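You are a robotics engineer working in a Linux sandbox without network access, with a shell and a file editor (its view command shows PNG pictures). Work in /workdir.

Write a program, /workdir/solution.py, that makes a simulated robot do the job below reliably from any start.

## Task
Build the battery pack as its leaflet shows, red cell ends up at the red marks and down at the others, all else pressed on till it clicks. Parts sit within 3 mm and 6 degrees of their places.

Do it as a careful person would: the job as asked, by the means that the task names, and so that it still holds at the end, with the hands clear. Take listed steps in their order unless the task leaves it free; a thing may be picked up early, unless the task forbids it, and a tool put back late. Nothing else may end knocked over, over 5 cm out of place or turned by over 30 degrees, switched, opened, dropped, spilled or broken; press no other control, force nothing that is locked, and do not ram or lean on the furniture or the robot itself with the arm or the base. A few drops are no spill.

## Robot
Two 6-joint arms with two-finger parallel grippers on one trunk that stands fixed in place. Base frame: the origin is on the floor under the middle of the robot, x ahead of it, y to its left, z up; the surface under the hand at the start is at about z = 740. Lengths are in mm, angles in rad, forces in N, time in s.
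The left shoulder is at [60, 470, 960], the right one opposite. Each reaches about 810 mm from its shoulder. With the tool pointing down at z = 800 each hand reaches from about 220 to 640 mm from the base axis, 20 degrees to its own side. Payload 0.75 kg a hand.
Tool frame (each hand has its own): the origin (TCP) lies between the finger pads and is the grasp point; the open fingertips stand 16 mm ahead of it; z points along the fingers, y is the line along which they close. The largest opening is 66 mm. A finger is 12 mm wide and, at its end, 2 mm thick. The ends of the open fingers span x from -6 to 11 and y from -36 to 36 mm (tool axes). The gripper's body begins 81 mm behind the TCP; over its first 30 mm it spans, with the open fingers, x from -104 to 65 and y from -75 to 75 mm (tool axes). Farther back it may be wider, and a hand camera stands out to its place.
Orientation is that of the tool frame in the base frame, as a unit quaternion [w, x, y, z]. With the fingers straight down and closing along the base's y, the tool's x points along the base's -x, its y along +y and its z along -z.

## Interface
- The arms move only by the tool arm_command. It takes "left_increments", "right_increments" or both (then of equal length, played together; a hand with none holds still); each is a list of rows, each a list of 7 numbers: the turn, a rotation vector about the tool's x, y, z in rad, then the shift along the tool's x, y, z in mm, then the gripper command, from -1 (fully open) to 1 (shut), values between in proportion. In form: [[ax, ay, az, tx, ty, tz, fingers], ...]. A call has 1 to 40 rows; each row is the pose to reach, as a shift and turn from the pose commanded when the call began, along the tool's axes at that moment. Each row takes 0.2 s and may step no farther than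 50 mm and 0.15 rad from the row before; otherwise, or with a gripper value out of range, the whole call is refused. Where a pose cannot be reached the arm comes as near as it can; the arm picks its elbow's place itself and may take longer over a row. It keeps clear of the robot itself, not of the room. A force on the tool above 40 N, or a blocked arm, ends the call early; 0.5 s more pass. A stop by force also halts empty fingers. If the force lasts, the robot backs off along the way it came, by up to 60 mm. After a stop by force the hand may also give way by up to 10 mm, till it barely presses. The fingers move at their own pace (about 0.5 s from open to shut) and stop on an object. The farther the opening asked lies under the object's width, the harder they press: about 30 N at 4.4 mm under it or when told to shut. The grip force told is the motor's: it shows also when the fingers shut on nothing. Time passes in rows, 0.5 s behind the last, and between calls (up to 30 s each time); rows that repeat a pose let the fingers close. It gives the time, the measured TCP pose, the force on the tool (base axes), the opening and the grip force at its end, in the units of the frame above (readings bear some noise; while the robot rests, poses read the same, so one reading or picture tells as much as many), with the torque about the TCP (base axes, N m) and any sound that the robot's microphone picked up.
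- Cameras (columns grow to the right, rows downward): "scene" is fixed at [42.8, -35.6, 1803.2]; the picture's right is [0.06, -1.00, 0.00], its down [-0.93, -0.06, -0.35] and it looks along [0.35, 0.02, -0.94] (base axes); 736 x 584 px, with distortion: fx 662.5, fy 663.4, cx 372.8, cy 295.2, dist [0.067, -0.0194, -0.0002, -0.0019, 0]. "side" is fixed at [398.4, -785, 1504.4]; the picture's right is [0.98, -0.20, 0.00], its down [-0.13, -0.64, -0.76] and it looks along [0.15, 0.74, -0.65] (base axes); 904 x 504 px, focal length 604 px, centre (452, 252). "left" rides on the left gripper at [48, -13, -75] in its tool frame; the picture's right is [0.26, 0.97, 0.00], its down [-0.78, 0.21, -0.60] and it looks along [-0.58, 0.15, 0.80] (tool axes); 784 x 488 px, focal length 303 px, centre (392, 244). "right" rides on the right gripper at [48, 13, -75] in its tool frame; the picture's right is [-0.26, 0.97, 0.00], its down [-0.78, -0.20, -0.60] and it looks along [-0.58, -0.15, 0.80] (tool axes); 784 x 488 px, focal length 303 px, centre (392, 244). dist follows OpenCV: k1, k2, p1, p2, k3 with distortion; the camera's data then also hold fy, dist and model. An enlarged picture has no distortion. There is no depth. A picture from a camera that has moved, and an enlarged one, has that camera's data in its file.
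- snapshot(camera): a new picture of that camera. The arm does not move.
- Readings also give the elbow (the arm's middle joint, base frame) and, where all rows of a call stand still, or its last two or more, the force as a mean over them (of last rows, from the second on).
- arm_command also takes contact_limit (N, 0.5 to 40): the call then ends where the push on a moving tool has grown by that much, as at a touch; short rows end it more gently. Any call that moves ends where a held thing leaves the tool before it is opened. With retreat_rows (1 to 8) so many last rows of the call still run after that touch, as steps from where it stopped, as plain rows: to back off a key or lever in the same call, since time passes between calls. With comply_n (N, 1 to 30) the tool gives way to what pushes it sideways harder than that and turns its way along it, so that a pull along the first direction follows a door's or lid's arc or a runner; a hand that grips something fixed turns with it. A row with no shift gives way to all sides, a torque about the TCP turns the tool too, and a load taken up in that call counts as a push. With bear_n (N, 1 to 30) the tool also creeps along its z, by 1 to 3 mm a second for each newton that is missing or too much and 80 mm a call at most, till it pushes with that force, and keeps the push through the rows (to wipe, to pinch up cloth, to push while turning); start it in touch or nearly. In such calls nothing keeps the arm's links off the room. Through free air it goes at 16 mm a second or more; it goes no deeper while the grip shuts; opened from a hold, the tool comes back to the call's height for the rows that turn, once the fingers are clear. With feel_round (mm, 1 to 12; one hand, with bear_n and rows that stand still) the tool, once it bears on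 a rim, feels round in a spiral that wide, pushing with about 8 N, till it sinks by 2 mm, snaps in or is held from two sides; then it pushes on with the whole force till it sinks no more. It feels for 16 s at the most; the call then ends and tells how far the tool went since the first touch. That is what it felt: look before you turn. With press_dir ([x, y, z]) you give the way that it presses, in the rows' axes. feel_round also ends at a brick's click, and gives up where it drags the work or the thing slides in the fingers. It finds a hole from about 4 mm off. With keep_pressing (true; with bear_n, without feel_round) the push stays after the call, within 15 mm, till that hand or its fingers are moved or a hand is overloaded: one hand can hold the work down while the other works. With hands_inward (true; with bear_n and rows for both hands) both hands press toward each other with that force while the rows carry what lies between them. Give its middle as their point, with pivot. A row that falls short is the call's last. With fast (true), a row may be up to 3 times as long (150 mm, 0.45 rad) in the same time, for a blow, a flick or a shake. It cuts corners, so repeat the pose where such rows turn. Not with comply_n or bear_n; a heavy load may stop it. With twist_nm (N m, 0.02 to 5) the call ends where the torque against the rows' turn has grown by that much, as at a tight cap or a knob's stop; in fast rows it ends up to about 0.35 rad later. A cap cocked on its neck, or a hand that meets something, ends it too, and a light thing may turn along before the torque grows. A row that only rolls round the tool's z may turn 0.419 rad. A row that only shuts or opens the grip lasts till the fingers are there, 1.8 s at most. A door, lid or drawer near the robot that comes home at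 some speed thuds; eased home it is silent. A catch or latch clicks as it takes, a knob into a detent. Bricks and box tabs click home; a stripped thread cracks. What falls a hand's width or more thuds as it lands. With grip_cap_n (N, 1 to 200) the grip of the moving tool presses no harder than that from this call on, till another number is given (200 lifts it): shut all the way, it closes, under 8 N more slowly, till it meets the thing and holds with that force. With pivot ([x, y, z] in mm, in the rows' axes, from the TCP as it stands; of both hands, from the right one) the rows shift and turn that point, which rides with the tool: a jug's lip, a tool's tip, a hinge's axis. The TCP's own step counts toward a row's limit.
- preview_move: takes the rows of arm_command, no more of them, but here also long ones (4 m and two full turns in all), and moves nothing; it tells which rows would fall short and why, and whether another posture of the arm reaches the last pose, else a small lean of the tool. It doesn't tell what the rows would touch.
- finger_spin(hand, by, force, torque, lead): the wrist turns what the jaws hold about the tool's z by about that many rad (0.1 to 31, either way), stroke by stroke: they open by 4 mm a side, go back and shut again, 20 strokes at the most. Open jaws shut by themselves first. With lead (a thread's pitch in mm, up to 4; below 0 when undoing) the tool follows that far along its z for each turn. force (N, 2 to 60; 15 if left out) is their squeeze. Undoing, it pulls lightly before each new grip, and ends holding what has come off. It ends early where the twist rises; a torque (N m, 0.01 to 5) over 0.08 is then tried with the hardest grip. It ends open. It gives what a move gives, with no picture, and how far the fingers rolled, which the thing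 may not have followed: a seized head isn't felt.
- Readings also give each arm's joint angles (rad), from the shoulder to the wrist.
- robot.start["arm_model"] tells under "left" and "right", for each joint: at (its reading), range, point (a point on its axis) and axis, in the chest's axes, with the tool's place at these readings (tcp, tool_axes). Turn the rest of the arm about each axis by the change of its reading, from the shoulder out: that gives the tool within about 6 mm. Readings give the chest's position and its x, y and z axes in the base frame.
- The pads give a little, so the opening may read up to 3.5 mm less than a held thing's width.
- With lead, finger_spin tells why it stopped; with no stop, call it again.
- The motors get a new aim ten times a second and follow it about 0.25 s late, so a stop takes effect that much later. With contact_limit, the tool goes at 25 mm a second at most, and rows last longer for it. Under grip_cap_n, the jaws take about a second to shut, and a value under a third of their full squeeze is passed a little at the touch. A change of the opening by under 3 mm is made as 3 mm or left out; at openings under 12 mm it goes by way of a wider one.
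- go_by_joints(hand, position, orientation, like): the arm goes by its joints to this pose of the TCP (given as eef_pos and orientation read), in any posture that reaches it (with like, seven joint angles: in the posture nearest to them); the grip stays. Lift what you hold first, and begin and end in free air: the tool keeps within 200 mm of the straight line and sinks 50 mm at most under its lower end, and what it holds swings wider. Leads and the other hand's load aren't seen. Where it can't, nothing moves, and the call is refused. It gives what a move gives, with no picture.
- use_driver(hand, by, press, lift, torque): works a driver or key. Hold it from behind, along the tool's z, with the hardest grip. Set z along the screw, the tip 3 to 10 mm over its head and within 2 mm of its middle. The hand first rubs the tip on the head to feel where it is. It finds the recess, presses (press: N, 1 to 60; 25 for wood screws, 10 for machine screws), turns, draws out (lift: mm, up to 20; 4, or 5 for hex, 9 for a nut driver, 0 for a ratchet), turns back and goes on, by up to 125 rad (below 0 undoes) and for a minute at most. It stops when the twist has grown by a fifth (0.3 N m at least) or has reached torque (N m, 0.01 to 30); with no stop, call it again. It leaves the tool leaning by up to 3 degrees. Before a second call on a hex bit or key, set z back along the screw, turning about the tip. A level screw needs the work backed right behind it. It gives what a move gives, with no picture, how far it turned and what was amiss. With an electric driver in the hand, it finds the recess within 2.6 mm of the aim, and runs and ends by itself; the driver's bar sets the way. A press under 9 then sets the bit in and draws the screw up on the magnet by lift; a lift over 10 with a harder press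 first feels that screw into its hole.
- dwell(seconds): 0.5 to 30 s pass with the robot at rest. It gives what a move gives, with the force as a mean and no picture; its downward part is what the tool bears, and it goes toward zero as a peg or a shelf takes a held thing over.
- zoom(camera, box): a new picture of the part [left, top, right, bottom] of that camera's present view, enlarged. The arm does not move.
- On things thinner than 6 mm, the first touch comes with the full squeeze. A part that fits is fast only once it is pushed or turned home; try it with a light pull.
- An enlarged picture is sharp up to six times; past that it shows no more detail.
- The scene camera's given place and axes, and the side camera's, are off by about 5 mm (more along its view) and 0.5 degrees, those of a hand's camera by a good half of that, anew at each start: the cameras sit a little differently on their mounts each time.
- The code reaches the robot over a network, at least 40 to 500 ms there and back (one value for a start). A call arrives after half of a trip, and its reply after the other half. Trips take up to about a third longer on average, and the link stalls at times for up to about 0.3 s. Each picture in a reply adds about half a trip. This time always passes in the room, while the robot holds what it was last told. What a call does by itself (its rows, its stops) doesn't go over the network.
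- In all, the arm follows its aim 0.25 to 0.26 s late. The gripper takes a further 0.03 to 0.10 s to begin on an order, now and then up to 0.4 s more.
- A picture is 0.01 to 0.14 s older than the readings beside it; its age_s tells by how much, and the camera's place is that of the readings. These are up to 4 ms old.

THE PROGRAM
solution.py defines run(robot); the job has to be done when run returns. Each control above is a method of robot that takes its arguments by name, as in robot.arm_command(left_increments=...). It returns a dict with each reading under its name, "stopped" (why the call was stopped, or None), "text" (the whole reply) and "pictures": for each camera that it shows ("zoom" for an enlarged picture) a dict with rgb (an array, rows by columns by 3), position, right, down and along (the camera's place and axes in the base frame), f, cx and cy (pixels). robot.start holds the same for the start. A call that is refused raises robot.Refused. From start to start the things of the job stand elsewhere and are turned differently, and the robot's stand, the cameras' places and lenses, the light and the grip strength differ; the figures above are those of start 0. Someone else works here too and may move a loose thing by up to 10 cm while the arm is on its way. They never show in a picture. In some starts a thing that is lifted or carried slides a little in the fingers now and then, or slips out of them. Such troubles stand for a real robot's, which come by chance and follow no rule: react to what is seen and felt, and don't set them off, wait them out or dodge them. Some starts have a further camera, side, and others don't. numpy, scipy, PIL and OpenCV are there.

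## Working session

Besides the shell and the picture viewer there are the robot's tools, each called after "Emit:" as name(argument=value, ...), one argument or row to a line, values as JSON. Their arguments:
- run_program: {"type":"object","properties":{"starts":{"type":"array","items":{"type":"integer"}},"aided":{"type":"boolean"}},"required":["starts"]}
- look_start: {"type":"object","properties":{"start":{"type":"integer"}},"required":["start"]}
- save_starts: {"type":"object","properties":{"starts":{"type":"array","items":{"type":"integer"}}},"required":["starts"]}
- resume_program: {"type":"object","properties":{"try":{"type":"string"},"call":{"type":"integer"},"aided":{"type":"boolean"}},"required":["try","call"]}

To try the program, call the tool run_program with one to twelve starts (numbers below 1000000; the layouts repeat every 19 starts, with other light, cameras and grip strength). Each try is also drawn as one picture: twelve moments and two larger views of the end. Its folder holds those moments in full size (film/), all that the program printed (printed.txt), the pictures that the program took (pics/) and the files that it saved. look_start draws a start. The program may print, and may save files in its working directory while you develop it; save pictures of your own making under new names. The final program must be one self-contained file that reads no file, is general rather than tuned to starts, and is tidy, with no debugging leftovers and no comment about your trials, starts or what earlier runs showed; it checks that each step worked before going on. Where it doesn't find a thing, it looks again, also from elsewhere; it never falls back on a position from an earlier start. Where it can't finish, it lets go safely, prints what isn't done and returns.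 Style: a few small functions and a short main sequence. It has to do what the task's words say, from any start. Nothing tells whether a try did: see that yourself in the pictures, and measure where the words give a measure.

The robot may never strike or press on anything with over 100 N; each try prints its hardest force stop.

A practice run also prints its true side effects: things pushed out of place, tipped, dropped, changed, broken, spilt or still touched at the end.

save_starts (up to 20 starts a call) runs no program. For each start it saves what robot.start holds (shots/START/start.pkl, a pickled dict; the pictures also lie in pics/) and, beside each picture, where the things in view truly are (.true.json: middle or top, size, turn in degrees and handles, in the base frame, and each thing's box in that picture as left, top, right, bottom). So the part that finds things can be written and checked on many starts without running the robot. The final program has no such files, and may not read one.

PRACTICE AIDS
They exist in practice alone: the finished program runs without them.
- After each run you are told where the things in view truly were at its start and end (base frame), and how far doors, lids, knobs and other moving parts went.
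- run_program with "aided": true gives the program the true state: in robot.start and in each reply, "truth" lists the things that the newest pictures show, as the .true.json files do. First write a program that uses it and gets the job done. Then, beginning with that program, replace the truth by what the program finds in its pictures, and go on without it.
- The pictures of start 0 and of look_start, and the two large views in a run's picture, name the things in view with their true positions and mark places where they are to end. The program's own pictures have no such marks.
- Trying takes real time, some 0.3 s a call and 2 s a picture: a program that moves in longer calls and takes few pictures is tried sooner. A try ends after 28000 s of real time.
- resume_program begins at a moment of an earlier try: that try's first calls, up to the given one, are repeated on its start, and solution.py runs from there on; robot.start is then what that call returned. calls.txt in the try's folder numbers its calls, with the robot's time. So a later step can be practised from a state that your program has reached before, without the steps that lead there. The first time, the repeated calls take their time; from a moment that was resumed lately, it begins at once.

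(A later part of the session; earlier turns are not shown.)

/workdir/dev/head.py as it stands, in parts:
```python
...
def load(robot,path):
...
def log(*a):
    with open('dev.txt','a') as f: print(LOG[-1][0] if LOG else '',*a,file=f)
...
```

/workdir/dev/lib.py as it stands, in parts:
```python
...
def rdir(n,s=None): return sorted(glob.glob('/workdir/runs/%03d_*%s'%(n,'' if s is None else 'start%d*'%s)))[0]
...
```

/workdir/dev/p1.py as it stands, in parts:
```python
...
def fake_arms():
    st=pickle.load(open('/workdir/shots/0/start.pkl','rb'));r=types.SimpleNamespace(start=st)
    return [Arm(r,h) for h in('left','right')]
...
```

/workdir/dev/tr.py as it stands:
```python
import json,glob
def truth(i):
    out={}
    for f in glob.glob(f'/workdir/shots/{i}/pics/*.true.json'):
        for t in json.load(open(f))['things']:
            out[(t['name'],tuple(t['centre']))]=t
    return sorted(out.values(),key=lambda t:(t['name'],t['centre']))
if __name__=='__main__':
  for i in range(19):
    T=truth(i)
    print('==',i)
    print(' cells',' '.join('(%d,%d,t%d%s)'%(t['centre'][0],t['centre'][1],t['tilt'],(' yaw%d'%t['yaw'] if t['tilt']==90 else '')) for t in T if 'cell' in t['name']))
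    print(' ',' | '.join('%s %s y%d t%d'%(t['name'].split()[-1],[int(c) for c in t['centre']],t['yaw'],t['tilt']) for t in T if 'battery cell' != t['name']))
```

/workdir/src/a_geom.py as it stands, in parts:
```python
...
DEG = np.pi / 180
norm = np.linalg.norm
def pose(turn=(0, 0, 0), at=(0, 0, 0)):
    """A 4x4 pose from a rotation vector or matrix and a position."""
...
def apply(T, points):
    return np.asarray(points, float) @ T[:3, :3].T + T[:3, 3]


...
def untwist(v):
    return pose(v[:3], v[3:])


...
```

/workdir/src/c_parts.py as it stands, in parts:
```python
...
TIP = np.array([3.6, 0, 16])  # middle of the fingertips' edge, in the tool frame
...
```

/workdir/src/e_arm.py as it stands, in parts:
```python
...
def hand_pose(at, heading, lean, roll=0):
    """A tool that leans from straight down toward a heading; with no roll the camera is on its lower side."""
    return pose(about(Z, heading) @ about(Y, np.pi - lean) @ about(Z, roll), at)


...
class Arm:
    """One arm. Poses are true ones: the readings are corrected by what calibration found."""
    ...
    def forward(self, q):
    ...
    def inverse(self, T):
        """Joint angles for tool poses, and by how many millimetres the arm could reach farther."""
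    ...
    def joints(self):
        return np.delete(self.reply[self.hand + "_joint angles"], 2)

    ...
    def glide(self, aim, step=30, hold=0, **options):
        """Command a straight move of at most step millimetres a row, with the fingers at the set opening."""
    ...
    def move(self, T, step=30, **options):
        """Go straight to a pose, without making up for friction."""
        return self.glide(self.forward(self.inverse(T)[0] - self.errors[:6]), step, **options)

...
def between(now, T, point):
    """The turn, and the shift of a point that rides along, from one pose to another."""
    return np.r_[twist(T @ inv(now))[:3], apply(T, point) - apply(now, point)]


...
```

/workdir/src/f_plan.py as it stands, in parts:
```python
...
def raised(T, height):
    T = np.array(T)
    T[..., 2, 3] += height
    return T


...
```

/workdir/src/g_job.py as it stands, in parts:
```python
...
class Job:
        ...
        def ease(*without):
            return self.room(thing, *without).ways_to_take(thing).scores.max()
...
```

```bash
cd /workdir/dev && cat > c5.py <<'E'
from p1 import *
L=pickle.load(open(rdir(int(sys.argv[1]))+'/log.pkl','rb'));A=fake_arms()[0];np.set_printoptions(precision=3,floatmode='fixed',sign=' ')
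for n,name,k,r,m in L:
    A.reply=r
    if name=='go_by_joints':
        w,x,y,z=k['orientation'];A.aim=pose(Rotation.from_quat([x,y,z,w]).as_matrix(),k['position'])
    if name=='arm_command': A.aim=A.aim@untwist(np.array(k['left_increments'][-1][:6]))
    R=Rotation.from_matrix(A.aim[:3,:3])
    if int(sys.argv[2])<=n<=int(sys.argv[3]): print(n,A.aim[:3,3].round(2).tolist(),'rv',R.as_rotvec(),'eu',R.as_euler('xyz'),'q',np.roll(R.as_quat(),1),'F%5.1f'%((r['left_ft_force'][0]-r['left_ft_force'][1])*.7),(A.joints()[2:]*1000).astype(int))
E
python c5.py 19 75 108; python c5.py 18 76 104
```

```text
75 [511.29, -33.01, 918.52] rv [ 1.261  2.144 -0.439] eu [ 3.115  0.705  2.069] q [ 0.303  0.476  0.809 -0.166] F  5.8 [ 991  236  700 -398]
76 [511.15, -32.93, 918.4] rv [ 1.261  2.145 -0.439] eu [ 3.115  0.704  2.069] q [ 0.303  0.476  0.809 -0.165] F  7.1 [ 991  236  700 -398]
77 [511.02, -32.84, 918.28] rv [ 1.262  2.146 -0.439] eu [ 3.116  0.703  2.069] q [ 0.302  0.476  0.809 -0.165] F  7.1 [ 991  234  698 -396]
78 [510.88, -32.76, 918.16] rv [ 1.262  2.147 -0.438] eu [ 3.116  0.702  2.069] q [ 0.302  0.476  0.809 -0.165] F -0.8 [ 991  237  700 -398]
79 [510.75, -32.67, 918.04] rv [ 1.263  2.147 -0.438] eu [ 3.116  0.701  2.069] q [ 0.301  0.476  0.809 -0.165] F -2.3 [ 991  239  700 -400]
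80 [510.62, -32.59, 917.92] rv [ 1.264  2.148 -0.438] eu [ 3.117  0.700  2.069] q [ 0.301  0.476  0.810 -0.165] F -2.5 [ 991  239  700 -400]
81 [510.48, -32.5, 917.8] rv [ 1.264  2.149 -0.438] eu [ 3.117  0.699  2.069] q [ 0.300  0.476  0.810 -0.165] F  9.1 [ 991  239  700 -401]
82 [510.35, -32.41, 917.68] rv [ 1.265  2.150 -0.438] eu [ 3.118  0.698  2.069] q [ 0.300  0.477  0.810 -0.165] F 11.2 [ 991  239  700 -401]
83 [510.21, -32.33, 917.56] rv [ 1.266  2.151 -0.438] eu [ 3.118  0.697  2.069] q [ 0.299  0.477  0.810 -0.165] F 11.5 [ 991  239  698 -401]
84 [510.08, -32.24, 917.44] rv [ 1.266  2.151 -0.438] eu [ 3.118  0.696  2.069] q [ 0.299  0.477  0.810 -0.165] F 10.8 [ 991  239  698 -401]
85 [509.94, -32.16, 917.32] rv [ 1.267  2.152 -0.438] eu [ 3.119  0.696  2.069] q [ 0.298  0.477  0.810 -0.165] F 10.1 [ 993  239  698 -401]
86 [509.81, -32.07, 917.2] rv [ 1.268  2.153 -0.438] eu [ 3.119  0.695  2.069] q [ 0.298  0.477  0.810 -0.165] F -6.0 [ 993  241  710 -401]
87 [509.67, -31.98, 917.08] rv [ 1.268  2.154 -0.438] eu [ 3.120  0.694  2.069] q [ 0.297  0.477  0.810 -0.165] F -6.6 [ 993  241  710 -401]
88 [509.54, -31.9, 916.96] rv [ 1.269  2.154 -0.438] eu [ 3.120  0.693  2.069] q [ 0.297  0.477  0.810 -0.165] F -5.1 [ 991  241  710 -401]
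89 [509.4, -31.81, 916.84] rv [ 1.270  2.155 -0.438] eu [ 3.120  0.692  2.069] q [ 0.297  0.477  0.811 -0.165] F -4.6 [ 991  241  710 -401]
90 [509.27, -31.72, 916.72] rv [ 1.270  2.156 -0.438] eu [ 3.121  0.691  2.069] q [ 0.296  0.478  0.811 -0.165] F  1.8 [ 991  241  710 -401]
91 [509.13, -31.64, 916.61] rv [ 1.271  2.157 -0.438] eu [ 3.121  0.690  2.069] q [ 0.296  0.478  0.811 -0.165] F  2.2 [ 991  241  710 -401]
92 [509.0, -31.55, 916.49] rv [ 1.272  2.158 -0.438] eu [ 3.122  0.689  2.069] q [ 0.295  0.478  0.811 -0.164] F 11.3 [ 991  241  709 -401]
93 [508.86, -31.46, 916.37] rv [ 1.272  2.158 -0.438] eu [ 3.122  0.688  2.069] q [ 0.295  0.478  0.811 -0.164] F 11.4 [ 991  241  707 -401]
94 [508.72, -31.38, 916.25] rv [ 1.273  2.159 -0.437] eu [ 3.122  0.687  2.069] q [ 0.294  0.478  0.811 -0.164] F 11.2 [ 993  241  707 -401]
95 [508.59, -31.29, 916.13] rv [ 1.274  2.160 -0.437] eu [ 3.123  0.686  2.069] q [ 0.294  0.478  0.811 -0.164] F -6.6 [ 993  241  717 -401]
96 [508.86, -31.46, 916.37] rv [ 1.272  2.158 -0.438] eu [ 3.122  0.688  2.069] q [ 0.295  0.478  0.811 -0.164] F -5.1 [ 993  241  717 -401]
97 [509.13, -31.64, 916.61] rv [ 1.271  2.157 -0.438] eu [ 3.121  0.690  2.069] q [ 0.296  0.478  0.811 -0.165] F -4.0 [ 991  241  717 -401]
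98 [509.4, -31.81, 916.84] rv [ 1.270  2.155 -0.438] eu [ 3.120  0.692  2.069] q [ 0.297  0.477  0.811 -0.165] F  5.7 [ 983  237  712 -396]
99 [509.67, -31.98, 917.08] rv [ 1.268  2.154 -0.438] eu [ 3.120  0.694  2.069] q [ 0.297  0.477  0.810 -0.165] F -0.8 [ 984  236  709 -396]
100 [509.94, -32.16, 917.32] rv [ 1.267  2.152 -0.438] eu [ 3.119  0.696  2.069] q [ 0.298  0.477  0.810 -0.165] F -1.3 [ 984  236  710 -396]
101 [510.21, -32.33, 917.56] rv [ 1.266  2.151 -0.438] eu [ 3.118  0.697  2.069] q [ 0.299  0.477  0.810 -0.165] F -9.6 [ 984  236  714 -396]
102 [510.48, -32.5, 917.8] rv [ 1.264  2.149 -0.438] eu [ 3.117  0.699  2.069] q [ 0.300  0.476  0.810 -0.165] F  2.0 [ 983  236  710 -394]
103 [510.75, -32.67, 918.04] rv [ 1.263  2.147 -0.438] eu [ 3.116  0.701  2.069] q [ 0.301  0.476  0.809 -0.165] F  3.8 [ 983  241  707 -400]
104 [511.02, -32.84, 918.28] rv [ 1.262  2.146 -0.439] eu [ 3.116  0.703  2.069] q [ 0.302  0.476  0.809 -0.165] F  5.0 [ 983  243  707 -401]
105 [511.29, -33.01, 918.52] rv [ 1.261  2.144 -0.439] eu [ 3.115  0.705  2.069] q [ 0.303  0.476  0.809 -0.166] F -6.1 [ 983  243  707 -401]
106 [511.56, -33.18, 918.76] rv [ 1.259  2.143 -0.439] eu [ 3.114  0.707  2.069] q [ 0.304  0.475  0.809 -0.166] F  7.6 [ 983  234  698 -394]
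107 [511.82, -33.35, 919.0] rv [ 1.258  2.141 -0.439] eu [ 3.113  0.708  2.069] q [ 0.305  0.475  0.809 -0.166] F  0.7 [ 986  241  693 -401]
108 [512.09, -33.52, 919.25] rv [ 1.257  2.140 -0.439] eu [ 3.112  0.710  2.069] q [ 0.306  0.475  0.808 -0.166] F  0.5 [ 986  241  693 -401]
76 [511.29, -33.01, 918.52] rv [ 1.261  2.144 -0.439] eu [ 3.115  0.705  2.069] q [ 0.303  0.476  0.809 -0.166] F  4.7 [ 990  236  705 -400]
77 [511.29, -33.01, 918.52] rv [ 1.261  2.144 -0.439] eu [ 3.115  0.705  2.069] q [ 0.303  0.476  0.809 -0.166] F  2.7 [ 990  236  705 -400]
78 [511.29, -33.01, 918.52] rv [ 1.261  2.144 -0.439] eu [ 3.115  0.705  2.069] q [ 0.303  0.476  0.809 -0.166] F  3.0 [ 988  236  705 -400]
79 [511.29, -33.0, 918.52] rv [ 1.261  2.144 -0.439] eu [ 3.115  0.705  2.069] q [ 0.303  0.476  0.809 -0.166] F  4.8 [ 988  236  705 -400]
80 [511.29, -32.99, 918.52] rv [ 1.261  2.144 -0.439] eu [ 3.115  0.705  2.069] q [ 0.303  0.476  0.809 -0.166] F  3.6 [ 988  236  705 -398]
81 [511.29, -32.98, 918.52] rv [ 1.261  2.144 -0.439] eu [ 3.115  0.705  2.069] q [ 0.303  0.476  0.809 -0.166] F  2.4 [ 988  236  705 -398]
82 [511.29, -32.97, 918.52] rv [ 1.261  2.144 -0.439] eu [ 3.115  0.705  2.069] q [ 0.303  0.476  0.809 -0.166] F  3.0 [ 988  236  705 -398]
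83 [511.29, -32.81, 918.52] rv [ 1.261  2.144 -0.439] eu [ 3.115  0.705  2.069] q [ 0.303  0.476  0.809 -0.166] F  3.0 [ 988  236  705 -398]
84 [511.29, -32.61, 918.52] rv [ 1.261  2.144 -0.439] eu [ 3.115  0.705  2.069] q [ 0.303  0.476  0.809 -0.166] F  2.9 [ 988  236  705 -398]
85 [511.29, -32.41, 918.52] rv [ 1.261  2.144 -0.439] eu [ 3.115  0.705  2.069] q [ 0.303  0.476  0.809 -0.166] F  3.4 [ 988  236  705 -398]
86 [511.29, -32.21, 918.52] rv [ 1.261  2.144 -0.439] eu [ 3.115  0.705  2.069] q [ 0.303  0.476  0.809 -0.166] F  3.8 [ 988  236  705 -398]
87 [511.29, -32.01, 918.52] rv [ 1.261  2.144 -0.439] eu [ 3.115  0.705  2.069] q [ 0.303  0.476  0.809 -0.166] F  3.8 [ 988  236  705 -398]
88 [511.29, -31.81, 918.52] rv [ 1.261  2.144 -0.439] eu [ 3.115  0.705  2.069] q [ 0.303  0.476  0.809 -0.166] F  4.0 [ 988  236  703 -398]
89 [511.29, -31.61, 918.52] rv [ 1.261  2.144 -0.439] eu [ 3.115  0.705  2.069] q [ 0.303  0.476  0.809 -0.166] F  2.4 [ 988  236  703 -398]
90 [511.29, -31.41, 918.52] rv [ 1.261  2.144 -0.439] eu [ 3.115  0.705  2.069] q [ 0.303  0.476  0.809 -0.166] F  1.5 [ 988  236  703 -400]
91 [511.29, -31.21, 918.52] rv [ 1.261  2.144 -0.439] eu [ 3.115  0.705  2.069] q [ 0.303  0.476  0.809 -0.166] F  2.0 [ 988  236  703 -400]
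92 [511.29, -31.01, 918.52] rv [ 1.261  2.144 -0.439] eu [ 3.115  0.705  2.069] q [ 0.303  0.476  0.809 -0.166] F  2.1 [ 988  236  703 -400]
93 [511.29, -30.81, 918.52] rv [ 1.261  2.144 -0.439] eu [ 3.115  0.705  2.069] q [ 0.303  0.476  0.809 -0.166] F  1.5 [ 988  236  703 -400]
94 [511.29, -30.61, 918.52] rv [ 1.261  2.144 -0.439] eu [ 3.115  0.705  2.069] q [ 0.303  0.476  0.809 -0.166] F  1.4 [ 988  236  703 -400]
95 [511.29, -33.01, 918.52] rv [ 1.261  2.144 -0.439] eu [ 3.115  0.705  2.069] q [ 0.303  0.476  0.809 -0.166] F-10.1 [ 988  236  705 -400]
96 [509.67, -31.98, 917.08] rv [ 1.268  2.154 -0.438] eu [ 3.120  0.694  2.069] q [ 0.297  0.477  0.810 -0.165] F -5.3 [ 986  236  714 -400]
97 [511.29, -33.01, 918.52] rv [ 1.261  2.144 -0.439] eu [ 3.115  0.705  2.069] q [ 0.303  0.476  0.809 -0.166] F -3.4 [ 981  236  709 -396]
98 [509.67, -31.98, 917.08] rv [ 1.268  2.154 -0.438] eu [ 3.120  0.694  2.069] q [ 0.297  0.477  0.810 -0.165] F -0.5 [ 981  237  710 -396]
99 [511.29, -33.01, 918.52] rv [ 1.261  2.144 -0.439] eu [ 3.115  0.705  2.069] q [ 0.303  0.476  0.809 -0.166] F -5.2 [ 981  236  707 -396]
100 [509.67, -31.98, 917.08] rv [ 1.268  2.154 -0.438] eu [ 3.120  0.694  2.069] q [ 0.297  0.477  0.810 -0.165] F -1.3 [ 981  236  709 -396]
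101 [511.29, -33.01, 918.52] rv [ 1.261  2.144 -0.439] eu [ 3.115  0.705  2.069] q [ 0.303  0.476  0.809 -0.166] F -3.8 [ 981  243  705 -401]
102 [509.67, -31.98, 917.08] rv [ 1.268  2.154 -0.438] eu [ 3.120  0.694  2.069] q [ 0.297  0.477  0.810 -0.165] F -6.0 [ 981  232  716 -398]
103 [511.29, -33.01, 918.52] rv [ 1.261  2.144 -0.439] eu [ 3.115  0.705  2.069] q [ 0.303  0.476  0.809 -0.166] F -4.5 [ 979  232  712 -393]
104 [509.67, -31.98, 917.08] rv [ 1.268  2.154 -0.438] eu [ 3.120  0.694  2.069] q [ 0.297  0.477  0.810 -0.165] F  6.0 [ 979  234  710 -393]
```

```bash
cd /workdir/dev && cat > s1.py <<'E'
from p1 import *
rng=np.random.default_rng(0)
class Fake:
    def __init__(s,A): s.A=A;s.h=np.array([3.3,17,7,3.5,4,4])*1e-3*rng.uniform(.8,1.25,6);s.c=np.array([0,-27,-10,3,-2,0])*1e-3;s.e=np.zeros(6)
    def place(s,T,sign): s.q=s.A.inverse(T)[0]-s.c-sign*s.h;s.A.aim=T;s.sync()
    def sync(s): s.A.reading=lambda:s.A.forward(s.q);s.A.joints=lambda:s.q.copy()
    def arm_command(s,**k):
        rows=np.array(k[s.A.hand+'_increments'])
        for r in rows[-1:]:
            if norm(r[:3])>1e-5: s.e[:3]=rng.normal(0,.002,3)
            if norm(r[:3])>1e-5 or norm(r[3:6])>.5: s.e[3:]=rng.normal(0,.35,3)
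            c=s.A.inverse(s.A.aim@untwist(r[:6])@untwist(s.e))[0]-s.c
            s.q=s.q.clip(c-s.h,c+s.h);s.q+=(c-s.q)/s.h*np.array([.3,.7,.7,.4,.4,.4])*1e-3
        return dict(stopped=None,text='')
def trial(ctl,n=150):
    out=[];arms=fake_arms()
    while len(out)<n:
        A=arms[len(out)%2];T=hand_pose((510+rng.uniform(-10,10),-30+rng.uniform(-40,40),rng.uniform(810,880)),-A.side*rng.uniform(20,80)*DEG,rng.uniform(33,50)*DEG,rng.choice([0,150,-150])*DEG)
        if A.ease(T)<.2 or A.ease(raised(T,60))<0: continue
        A.robot=F=Fake(A);A.reply=dict(stopped=None);F.place(raised(T,60),rng.choice([-1,1],6));A.slack=np.zeros(6);cnt=[0];g=A.glide
        A.glide=lambda *a,**k:(cnt.__setitem__(0,cnt[0]+1),Arm.glide(A,*a,**k))[1]
        ctl(A,T,TIP+[8,0,10]);m=A.miss(T,TIP+[8,0,10]);out.append((norm(m[3:5]),abs(m[5]),norm(m[:3])/DEG,cnt[0]))
    o=np.array(out);print(ctl.__name__,'side med/90%% %.2f %.2f  z %.2f %.2f  turn %.2f %.2f  calls %.1f %.0f'%tuple(np.percentile(o,[50,90],axis=0).T.ravel()))
def nudge(A,step,point):
    at=apply(A.aim,point);A.glide(pose(step[:3],at+step[3:])@pose(at=-at)@A.aim,10)
def plain(A,T,P):
    A.move(raised(T,45))
    for n in range(20):
        miss=A.miss(T,P);left=-miss[5]
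        if left<.6: break
        nudge(A,np.r_[miss[:3]*(norm(miss[:3])>.6*DEG and left>12),.8*miss[3:5],-min(max(left/3.5,2),left)],P)
H=np.array([3,15,6,3,3.5,3.5])*1e-3
def mk(gain=.7,ff=1,dead=.5,frac=3,least=2,gate=.8,wt=60):
  def wristy(A,T,P):
    def drive(step,pure=False):
        q,c=A.joints(),A.inverse(A.aim)[0]
        big=abs(step)>H/4
        dc=step+ff*np.where(big,np.sign(step)*H-A.slack,0)
        A.glide(A.forward(c+dc) if pure is False or abs(dc-step).max()>.003 else pure,10)
        dq=A.joints()-q;A.slack=np.where(abs(dq)>.003,np.sign(dq)*H,(A.slack+A.inverse(A.aim)[0]-c-dq).clip(-H,H))
    for n in range(24):
        miss=A.miss(T,P);left=-miss[5];side=norm(miss[3:5])
        if left<.6: break
        poses=A.forward(A.joints()+1e-4*np.eye(7)[:,:6]);J=np.array([between(poses[6],U,P) for U in poses[:6]]).T/1e-4
        drop=min(max(left/frac,least),left)
        if left<4 and side>gate and n<18: drop=0
        if left>18 or norm(miss[:3])>1.5*DEG:
            drive(np.linalg.solve(J,np.r_[miss[:5],-drop]))
        elif side<dead: drive(np.linalg.solve(J,[0,0,0,0,0,-drop]),raised(A.aim,-drop))
        else:
            step=np.linalg.solve(J,[0,0,0,0,0,-drop]);W=np.array([wt/3]*3+[1,1,0.])
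            step[3:]+=np.linalg.lstsq((J*W[:,None])[:,3:],np.r_[0,0,0,gain*miss[3:5],0],rcond=None)[0];drive(step)
  wristy.__name__=str((gain,ff,dead,frac,least,gate,wt));return wristy
if __name__=='__main__':
    trial(plain)
    for k in (dict(),dict(ff=0),dict(ff=.6),dict(gain=.5),dict(gain=1),dict(dead=.8),dict(gate=9),dict(gate=.5),dict(frac=2),dict(least=3)): trial(mk(**k))
E
python s1.py
```

```text
plain side med/90% 0.97 1.64  z 0.58 2.11  turn 0.48 0.77  calls 9.0 11
(0.7, 1, 0.5, 3, 2, 0.8, 60) side med/90% 0.57 1.15  z 0.50 1.64  turn 0.41 0.82  calls 8.0 11
(0.7, 0, 0.5, 3, 2, 0.8, 60) side med/90% 0.53 1.09  z 0.42 1.47  turn 0.36 0.55  calls 9.0 11
(0.7, 0.6, 0.5, 3, 2, 0.8, 60) side med/90% 0.58 1.12  z 0.47 1.49  turn 0.31 0.55  calls 9.0 10
(0.5, 1, 0.5, 3, 2, 0.8, 60) side med/90% 0.64 1.27  z 0.41 1.39  turn 0.43 0.74  calls 8.0 10
(1, 1, 0.5, 3, 2, 0.8, 60) side med/90% 0.62 1.45  z 0.46 1.74  turn 0.44 0.77  calls 8.0 10
(0.7, 1, 0.8, 3, 2, 0.8, 60) side med/90% 0.72 1.23  z 0.40 1.24  turn 0.39 0.74  calls 8.0 10
(0.7, 1, 0.5, 3, 2, 9, 60) side med/90% 0.65 1.22  z 0.50 1.59  turn 0.42 0.71  calls 8.0 9
(0.7, 1, 0.5, 3, 2, 0.5, 60) side med/90% 0.61 1.38  z 0.42 1.41  turn 0.42 0.69  calls 8.0 11
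(0.7, 1, 0.5, 2, 2, 0.8, 60) side med/90% 0.70 1.54  z 0.40 1.63  turn 0.61 1.16  calls 6.0 7
(0.7, 1, 0.5, 3, 3, 0.8, 60) side med/90% 0.61 1.26  z 0.45 1.70  turn 0.38 0.66  calls 7.0 9
```

```bash
cd /workdir; wc -l src/*.py dev/head.py; cat src/a_geom.py src/b_fit.py
```

```text
  152 src/a_geom.py
  146 src/b_fit.py
   97 src/c_parts.py
  188 src/d_scene.py
  281 src/e_arm.py
  123 src/f_plan.py
  213 src/g_job.py
   71 dev/head.py
 1271 total
import copy
import functools
import itertools

import cv2
import numpy as np
from scipy.optimize import least_squares
from scipy.spatial.transform import Rotation

# ---------------------------------------------------------------- poses (mm, rad)

X, Y, Z = np.eye(3)
DEG = np.pi / 180
norm = np.linalg.norm


def pose(turn=(0, 0, 0), at=(0, 0, 0)):
    """A 4x4 pose from a rotation vector or matrix and a position."""
    turn = np.asarray(turn, float)
    T = np.eye(4)
    T[:3, :3] = cv2.Rodrigues(turn)[0] if turn.ndim == 1 else turn
    T[:3, 3] = at
    return T


def shift(x=0, y=0, z=0):
    return pose(at=(x, y, z))


def inv(T):
    return pose(T[:3, :3].T, -T[:3, :3].T @ T[:3, 3])


def apply(T, points):
    return np.asarray(points, float) @ T[:3, :3].T + T[:3, 3]


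def twist(T):
    """Rotation vector and position of a pose, as six numbers."""
    return np.r_[Rotation.from_matrix(T[:3, :3]).as_rotvec(), T[:3, 3]]


def untwist(v):
    return pose(v[:3], v[3:])


def unit(v):
    return v / (norm(v, axis=-1, keepdims=True) + 1e-12)


# ---------------------------------------------------------------- shapes

class Shape:
    """Convex solids (corners, planes, colour), and short pieces of the edges that a camera may see on them.

    A row of edges holds middle, direction, the two faces' normals, length and whether
    the edge shows on the outline only (0), always (1) or off the outline only (2).
    """

    def __init__(self, edges, solids=()):
        self.edges, self.solids = edges, list(solids)

    def __add__(self, other):
        return Shape(np.vstack([self.edges, other.edges]), self.solids + other.solids)

    def at(self, T):
        edges = self.edges.copy()
        edges[:, :12] = (edges[:, :12].reshape(-1, 3) @ T[:3, :3].T).reshape(-1, 12)
        edges[:, :3] += T[:3, 3]
        return Shape(edges, [(apply(T, corners), planes @ inv(T), colour) for corners, planes, colour in self.solids])

    def dyed(self, colour):
        return Shape(self.edges, [(corners, planes, colour) for corners, planes, _ in self.solids])

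    def corners(self):
        return np.vstack([corners for corners, _, _ in self.solids])


NOTHING = Shape(np.zeros((0, 14)))


def cut(a, b, n1, n2, crisp):
    """Edges from a to b, cut into pieces of about 2.5 mm."""
    length = norm(b - a, axis=1)
    count = np.ceil(length / 2.513).astype(int)
    i = np.repeat(np.arange(len(a)), count)
    t = np.concatenate([(np.arange(n) + .5) / n for n in count])[:, None]
    return np.c_[a[i] + t * (b - a)[i], unit(b - a)[i], n1[i], n2[i], length[i] / count[i], crisp[i]]


def rect(w, d, z, r=0):
    """A rectangle at height z, its corners rounded by r."""
    arc = np.array([0, 30, 60, 90] if r else [0]) * DEG
    return np.array([[sx * (w / 2 - r) + r * np.cos(a + k * np.pi / 2),
                      sy * (d / 2 - r) + r * np.sin(a + k * np.pi / 2), z]
                     for k, (sx, sy) in enumerate([(1, 1), (-1, 1), (-1, -1), (1, -1)]) for a in arc])


def circle(diameter, z, n=24):
    a = np.arange(n) * 2 * np.pi / n
    return np.c_[diameter / 2 * np.cos(a), diameter / 2 * np.sin(a), np.full(n, z)]


def solid(*rings):
    """The convex solid through these rings, listed from the bottom up."""
    v = np.array(rings)
    nxt = np.roll(v, -1, 1)
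    side = unit(np.cross(nxt[1:] - v[:-1], v[1:] - nxt[:-1]))
    cap = np.broadcast_to(Z, v[:1].shape)
    faces = np.concatenate([-cap, side, cap])
    a, b, n1, n2 = (np.concatenate(pair).reshape(-1, 3) for pair in (
        (v, v[:-1]), (nxt, v[1:]), (faces[:-1], side), (faces[1:], np.roll(side, 1, 1))))
    normals = np.vstack([side.reshape(-1, 3), -Z, Z])
    corners = v.reshape(-1, 3)
    planes = np.c_[normals, -(corners @ normals.T).max(0)]
    return Shape(cut(a, b, n1, n2, (n1 * n2).sum(1) < .75), [(corners, planes, None)])


def box(w, d, z0, z1, r=0):
    if not r:
        return solid(rect(w, d, z0), rect(w, d, z1))
    steps = [(r * (1 - np.sin(a)), r * (1 - np.cos(a))) for a in np.array([10, 45, 90]) * DEG]
    heights = [(i, z0 + h) for i, h in steps] + [(i, z1 - h) for i, h in steps[::-1]]
    creases = box(w - .58 * r, d - .58 * r, z0 + .29 * r, z1 - .29 * r).edges
    creases[:, 13] = 2
    return solid(*[rect(w - 2 * i, d - 2 * i, z, r - i) for i, z in heights]) + Shape(creases)


def rod(*levels, n=24):
    """A round solid from (diameter, height) pairs."""
    return solid(*[circle(diameter, z, n) for diameter, z in levels])


def mark(ring):
    """The outline of a hole or a print on a face that looks up."""
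    up = np.broadcast_to(Z, ring.shape)
    return Shape(cut(ring, np.roll(ring, -1, 0), up, up, np.ones(len(ring))))


def row(shape, *places):
    return sum((shape.at(shift(*place)) for place in places), NOTHING)


def hidden(points, eye, solids, grow=-.15):
    """Which points have one of the solids between them and the eye."""
    out = np.zeros(len(points), bool)
    for _, planes, _ in solids:
        here = points @ planes[:, :3].T + planes[:, 3] - grow
        slope = planes[:, :3] @ eye + planes[:, 3] - grow - here
        t = -here / np.where(abs(slope) < 1e-9, 1e-9, slope)
        out |= np.where(slope < 0, t, 0).max(1).clip(0) < np.where(slope >= 0, t, 1).min(1).clip(None, 1)
    return out


# ---------------------------------------------------------------- fitting shapes to pictures

class View:
    """A picture, its camera's pose, and what may stand in the way."""

    def __init__(self, picture, T=None, screen=NOTHING):
        self.rgb, self.f = picture["rgb"], picture["f"]
        self.centre = np.array([picture["cx"], picture["cy"]]) - .5
        self.size = np.array(self.rgb.shape[1::-1])
        self.T = camera_pose(picture) if T is None else T
        self.screen = screen
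        self.tone = cv2.GaussianBlur(np.log(self.rgb.astype(np.float32) + 25), (0, 0), 1.0)

    def around(self, point, radius):
        """The part of the view within so many millimetres of a point."""
        uv, r = self.project(point), radius * self.scale(point)
        low = (uv - r).clip(0, self.size - 16).astype(int)
        high = (uv + r).clip(low + 16, self.size).astype(int)
        cx, cy = self.centre + .5 - low
        return View(dict(rgb=self.rgb[low[1]:high[1], low[0]:high[0]], f=self.f, cx=cx, cy=cy), self.T, self.screen)

    def project(self, points):
        local = apply(inv(self.T), points)
        return local[..., :2] / local[..., 2:].clip(1) * self.f + self.centre

    def cast(self, uv, height):
        """Where the rays through these pixels meet a level plane."""
        uv = np.asarray(uv, float)
        rays = np.concatenate([(uv - self.centre) / self.f, np.ones_like(uv[..., :1])], -1) @ self.T[:3, :3].T
        return self.T[:3, 3] + rays * (height - self.T[2, 3]) / rays[..., 2:]

    def scale(self, point):
        """Pixels per millimetre at a point."""
        return self.f / max(apply(inv(self.T), point)[2], 1)

    def paint(self, shape):
        """For each pixel, the number of the shape's solid that it shows, or -1."""
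        canvas = np.full(self.size[::-1], -1, np.int16)
        for i in np.argsort([corners[:, 2].max() for corners, _, _ in shape.solids]):
            hull = cv2.convexHull(self.project(shape.solids[i][0]).clip(-9999, 9999).astype(np.float32))
            cv2.fillConvexPoly(canvas, hull.round().astype(np.int32), int(i))
        return canvas

    def edges(self, shape, T):
        """The edge pieces in sight: point on the shape, pixel, normal, length in pixels."""
        e, eye = shape.edges, apply(inv(T), self.T[:3, 3])
        sight = unit(eye - e[:, :3])
        a, b = (sight * e[:, 6:9]).sum(1), (sight * e[:, 9:12]).sum(1)
        e = e[((a * b < 0) & (e[:, 13] < 2)) | ((e[:, 13] > 0) & (np.minimum(a, b) > .1 * e[:, 13]))]
        uv = self.project(apply(T, e[:, :3]))
        along = self.project(apply(T, e[:, :3] + e[:, 3:6] * e[:, 12:13])) - uv
        keep = ((uv > 3) & (uv < self.size - 4)).all(1)
        keep[keep] = ~hidden(e[keep, :3], eye, shape.solids)
        keep[keep] = ~hidden(apply(T, e[keep, :3]), self.T[:3, 3], self.screen.solids, .1)
        return e[keep, :3], uv[keep], unit(along[keep]) @ [[0, 1], [-1, 0]], norm(along[keep], axis=1)

    def nearest_edge(self, uv, normal, length, reach):
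        """How far along each normal the likeliest edge lies, and how clear it is (0 to 1)."""
        steps = np.arange(-np.ceil(reach) - 2, np.ceil(reach) + 3)
        across = uv[:, None] + steps[:, None] * normal[:, None]
        along = (normal @ [[0, -1], [1, 0]] * length[:, None])[:, None]
        profile = sum(cv2.remap(self.tone, (across + k * along).astype(np.float32), None, cv2.INTER_LINEAR,
                                borderMode=cv2.BORDER_REPLICATE) for k in np.linspace(-.4, .4, 5)) / 5
        slope = norm(profile[:, 2:] - profile[:, :-2], axis=2)
        before, peak, after = slope[:, :-2], slope[:, 1:-1], slope[:, 2:]
        clear = peak ** 2 / (peak ** 2 + .1 ** 2) * (peak >= np.maximum(before, after))
        offset = steps[2:-2] + ((before - after) / np.minimum(before - 2 * peak + after, -1e-6) / 2).clip(-1, 1)
        best = (clear * peak ** .25 * np.exp(-(offset / reach) ** 2)).argmax(1)
        rows = np.arange(len(uv))
        return offset[rows, best], clear[rows, best]

    def edge_maps(self, shrink):
        """How clearly an edge with each of eight normals shows, in a picture so much smaller."""
        tone = cv2.resize(self.tone, None, fx=1 / shrink, fy=1 / shrink, interpolation=cv2.INTER_AREA)
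        gx, gy = (cv2.Sobel(tone, cv2.CV_32F, i, 1 - i) / 4 for i in (1, 0))
        xx, xy, yy = ((a * b).sum(2) for a, b in ((gx, gx), (gx, gy), (gy, gy)))
        maps = [((xx - yy) * np.cos(2 * a) + 2 * xy * np.sin(2 * a) - .4 * (xx + yy)).clip(0) / (xx + yy + .02)
                for a in np.arange(8) * np.pi / 8]
        return [cv2.GaussianBlur(m.astype(np.float32), (0, 0), 1.0) for m in maps]


def camera_pose(picture):
    axes = np.c_[picture["right"], picture["down"], picture["along"]]
    return pose(Rotation.from_matrix(axes).as_matrix(), picture["position"])


def spread(turn, slide, axes=np.eye(3)):
    """Information matrix for a pose known to so many degrees and millimetres about and along these axes."""
    A = np.kron(np.eye(2), axes)
    return A @ np.diag(1 / np.r_[np.ones(3) * turn * DEG, np.ones(3) * slide] ** 2) @ A.T


def refine(views, shape, T, prior, info, reaches=(2.5, 1.6, 1, .6, .4)):
    """Pull a shape's pose onto the edges in the views. Gives pose, share of edges found, information."""
    A = np.kron(np.eye(2), prior[:3, :3])
    info = A.T @ info @ A
    for reach in reaches:
        found = []
        for view in views:
            points, uv, normal, length = view.edges(shape, T)
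            if len(points) > 5:
                scale = view.scale(apply(T, points.mean(0)))
                pixels = max(reach * scale, 2.5)
                offset, clear = view.nearest_edge(uv, normal, length, pixels)
                found.append((view, points, normal, (uv * normal).sum(1) + offset, clear, length, scale, pixels))
        if not found:
            return T, 0., 0 * info
        for _ in range(3):
            seen, pull, hits, total = np.zeros((6, 6)), np.zeros(6), 0, 0
            for view, points, normal, target, clear, length, scale, pixels in found:
                local = inv(view.T) @ T
                p = apply(local, points)
                miss = target - (view.project(apply(T, points)) * normal).sum(1)
                grad = np.c_[normal, -(normal * p[:, :2]).sum(1) / p[:, 2]] * view.f / p[:, 2:] @ local[:3, :3]
                J = np.c_[np.cross(points, grad), grad]
                sigma = .4 + .1 * scale
                w = clear * length / scale / 5 / sigma ** 2 / (1 + (miss / (.4 * pixels)) ** 2) ** 2
                seen += J.T @ (J * w[:, None])
                pull += J.T @ (miss * w)
                hits += (clear * length * np.exp(-(miss / (2 * sigma)) ** 2)).sum()
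                total += length.sum()
            T = T @ untwist(np.linalg.solve(seen + info, pull - info @ twist(inv(prior) @ T)))
    return T, hits / total, seen


def sweep(view, shape, guesses, radius, count):
    """Slide each guessed pose across the picture by up to radius; gives the best (score, pose) pairs."""
    middle = shape.edges[:, :3].mean(0)
    scale = view.scale(apply(guesses[0], middle))
    shrink = max(scale / 2, 1)
    r = int(radius * scale / shrink) + 1
    maps = [np.pad(m, r + 1) for m in view.edge_maps(shrink)]
    results = []
    for T in guesses:
        _, uv, normal, length = view.edges(shape, T)
        kinds = np.round(np.arctan2(normal[:, 1], normal[:, 0]) * 8 / np.pi).astype(int) % 8
        score = np.zeros((2 * r + 1, 2 * r + 1), np.float32)
        for (u, v), kind, w in zip(np.round((uv + .5) / shrink + .5).astype(int), kinds, length.astype(np.float32)):
            score += w * maps[kind][v:v + 2 * r + 1, u:u + 2 * r + 1]
        score /= length.sum() + 10 * scale
        tops = np.argwhere(score >= cv2.dilate(score, np.ones((5, 5))))
        for v, u in tops[np.argsort(-score[tuple(tops.T)])[:count]]:
            results.append((score[v, u], pose(at=view.T[:3, :2] @ [u - r, v - r] * shrink / scale) @ T))
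    return sorted(results, key=lambda pair: -pair[0])[:count]
```

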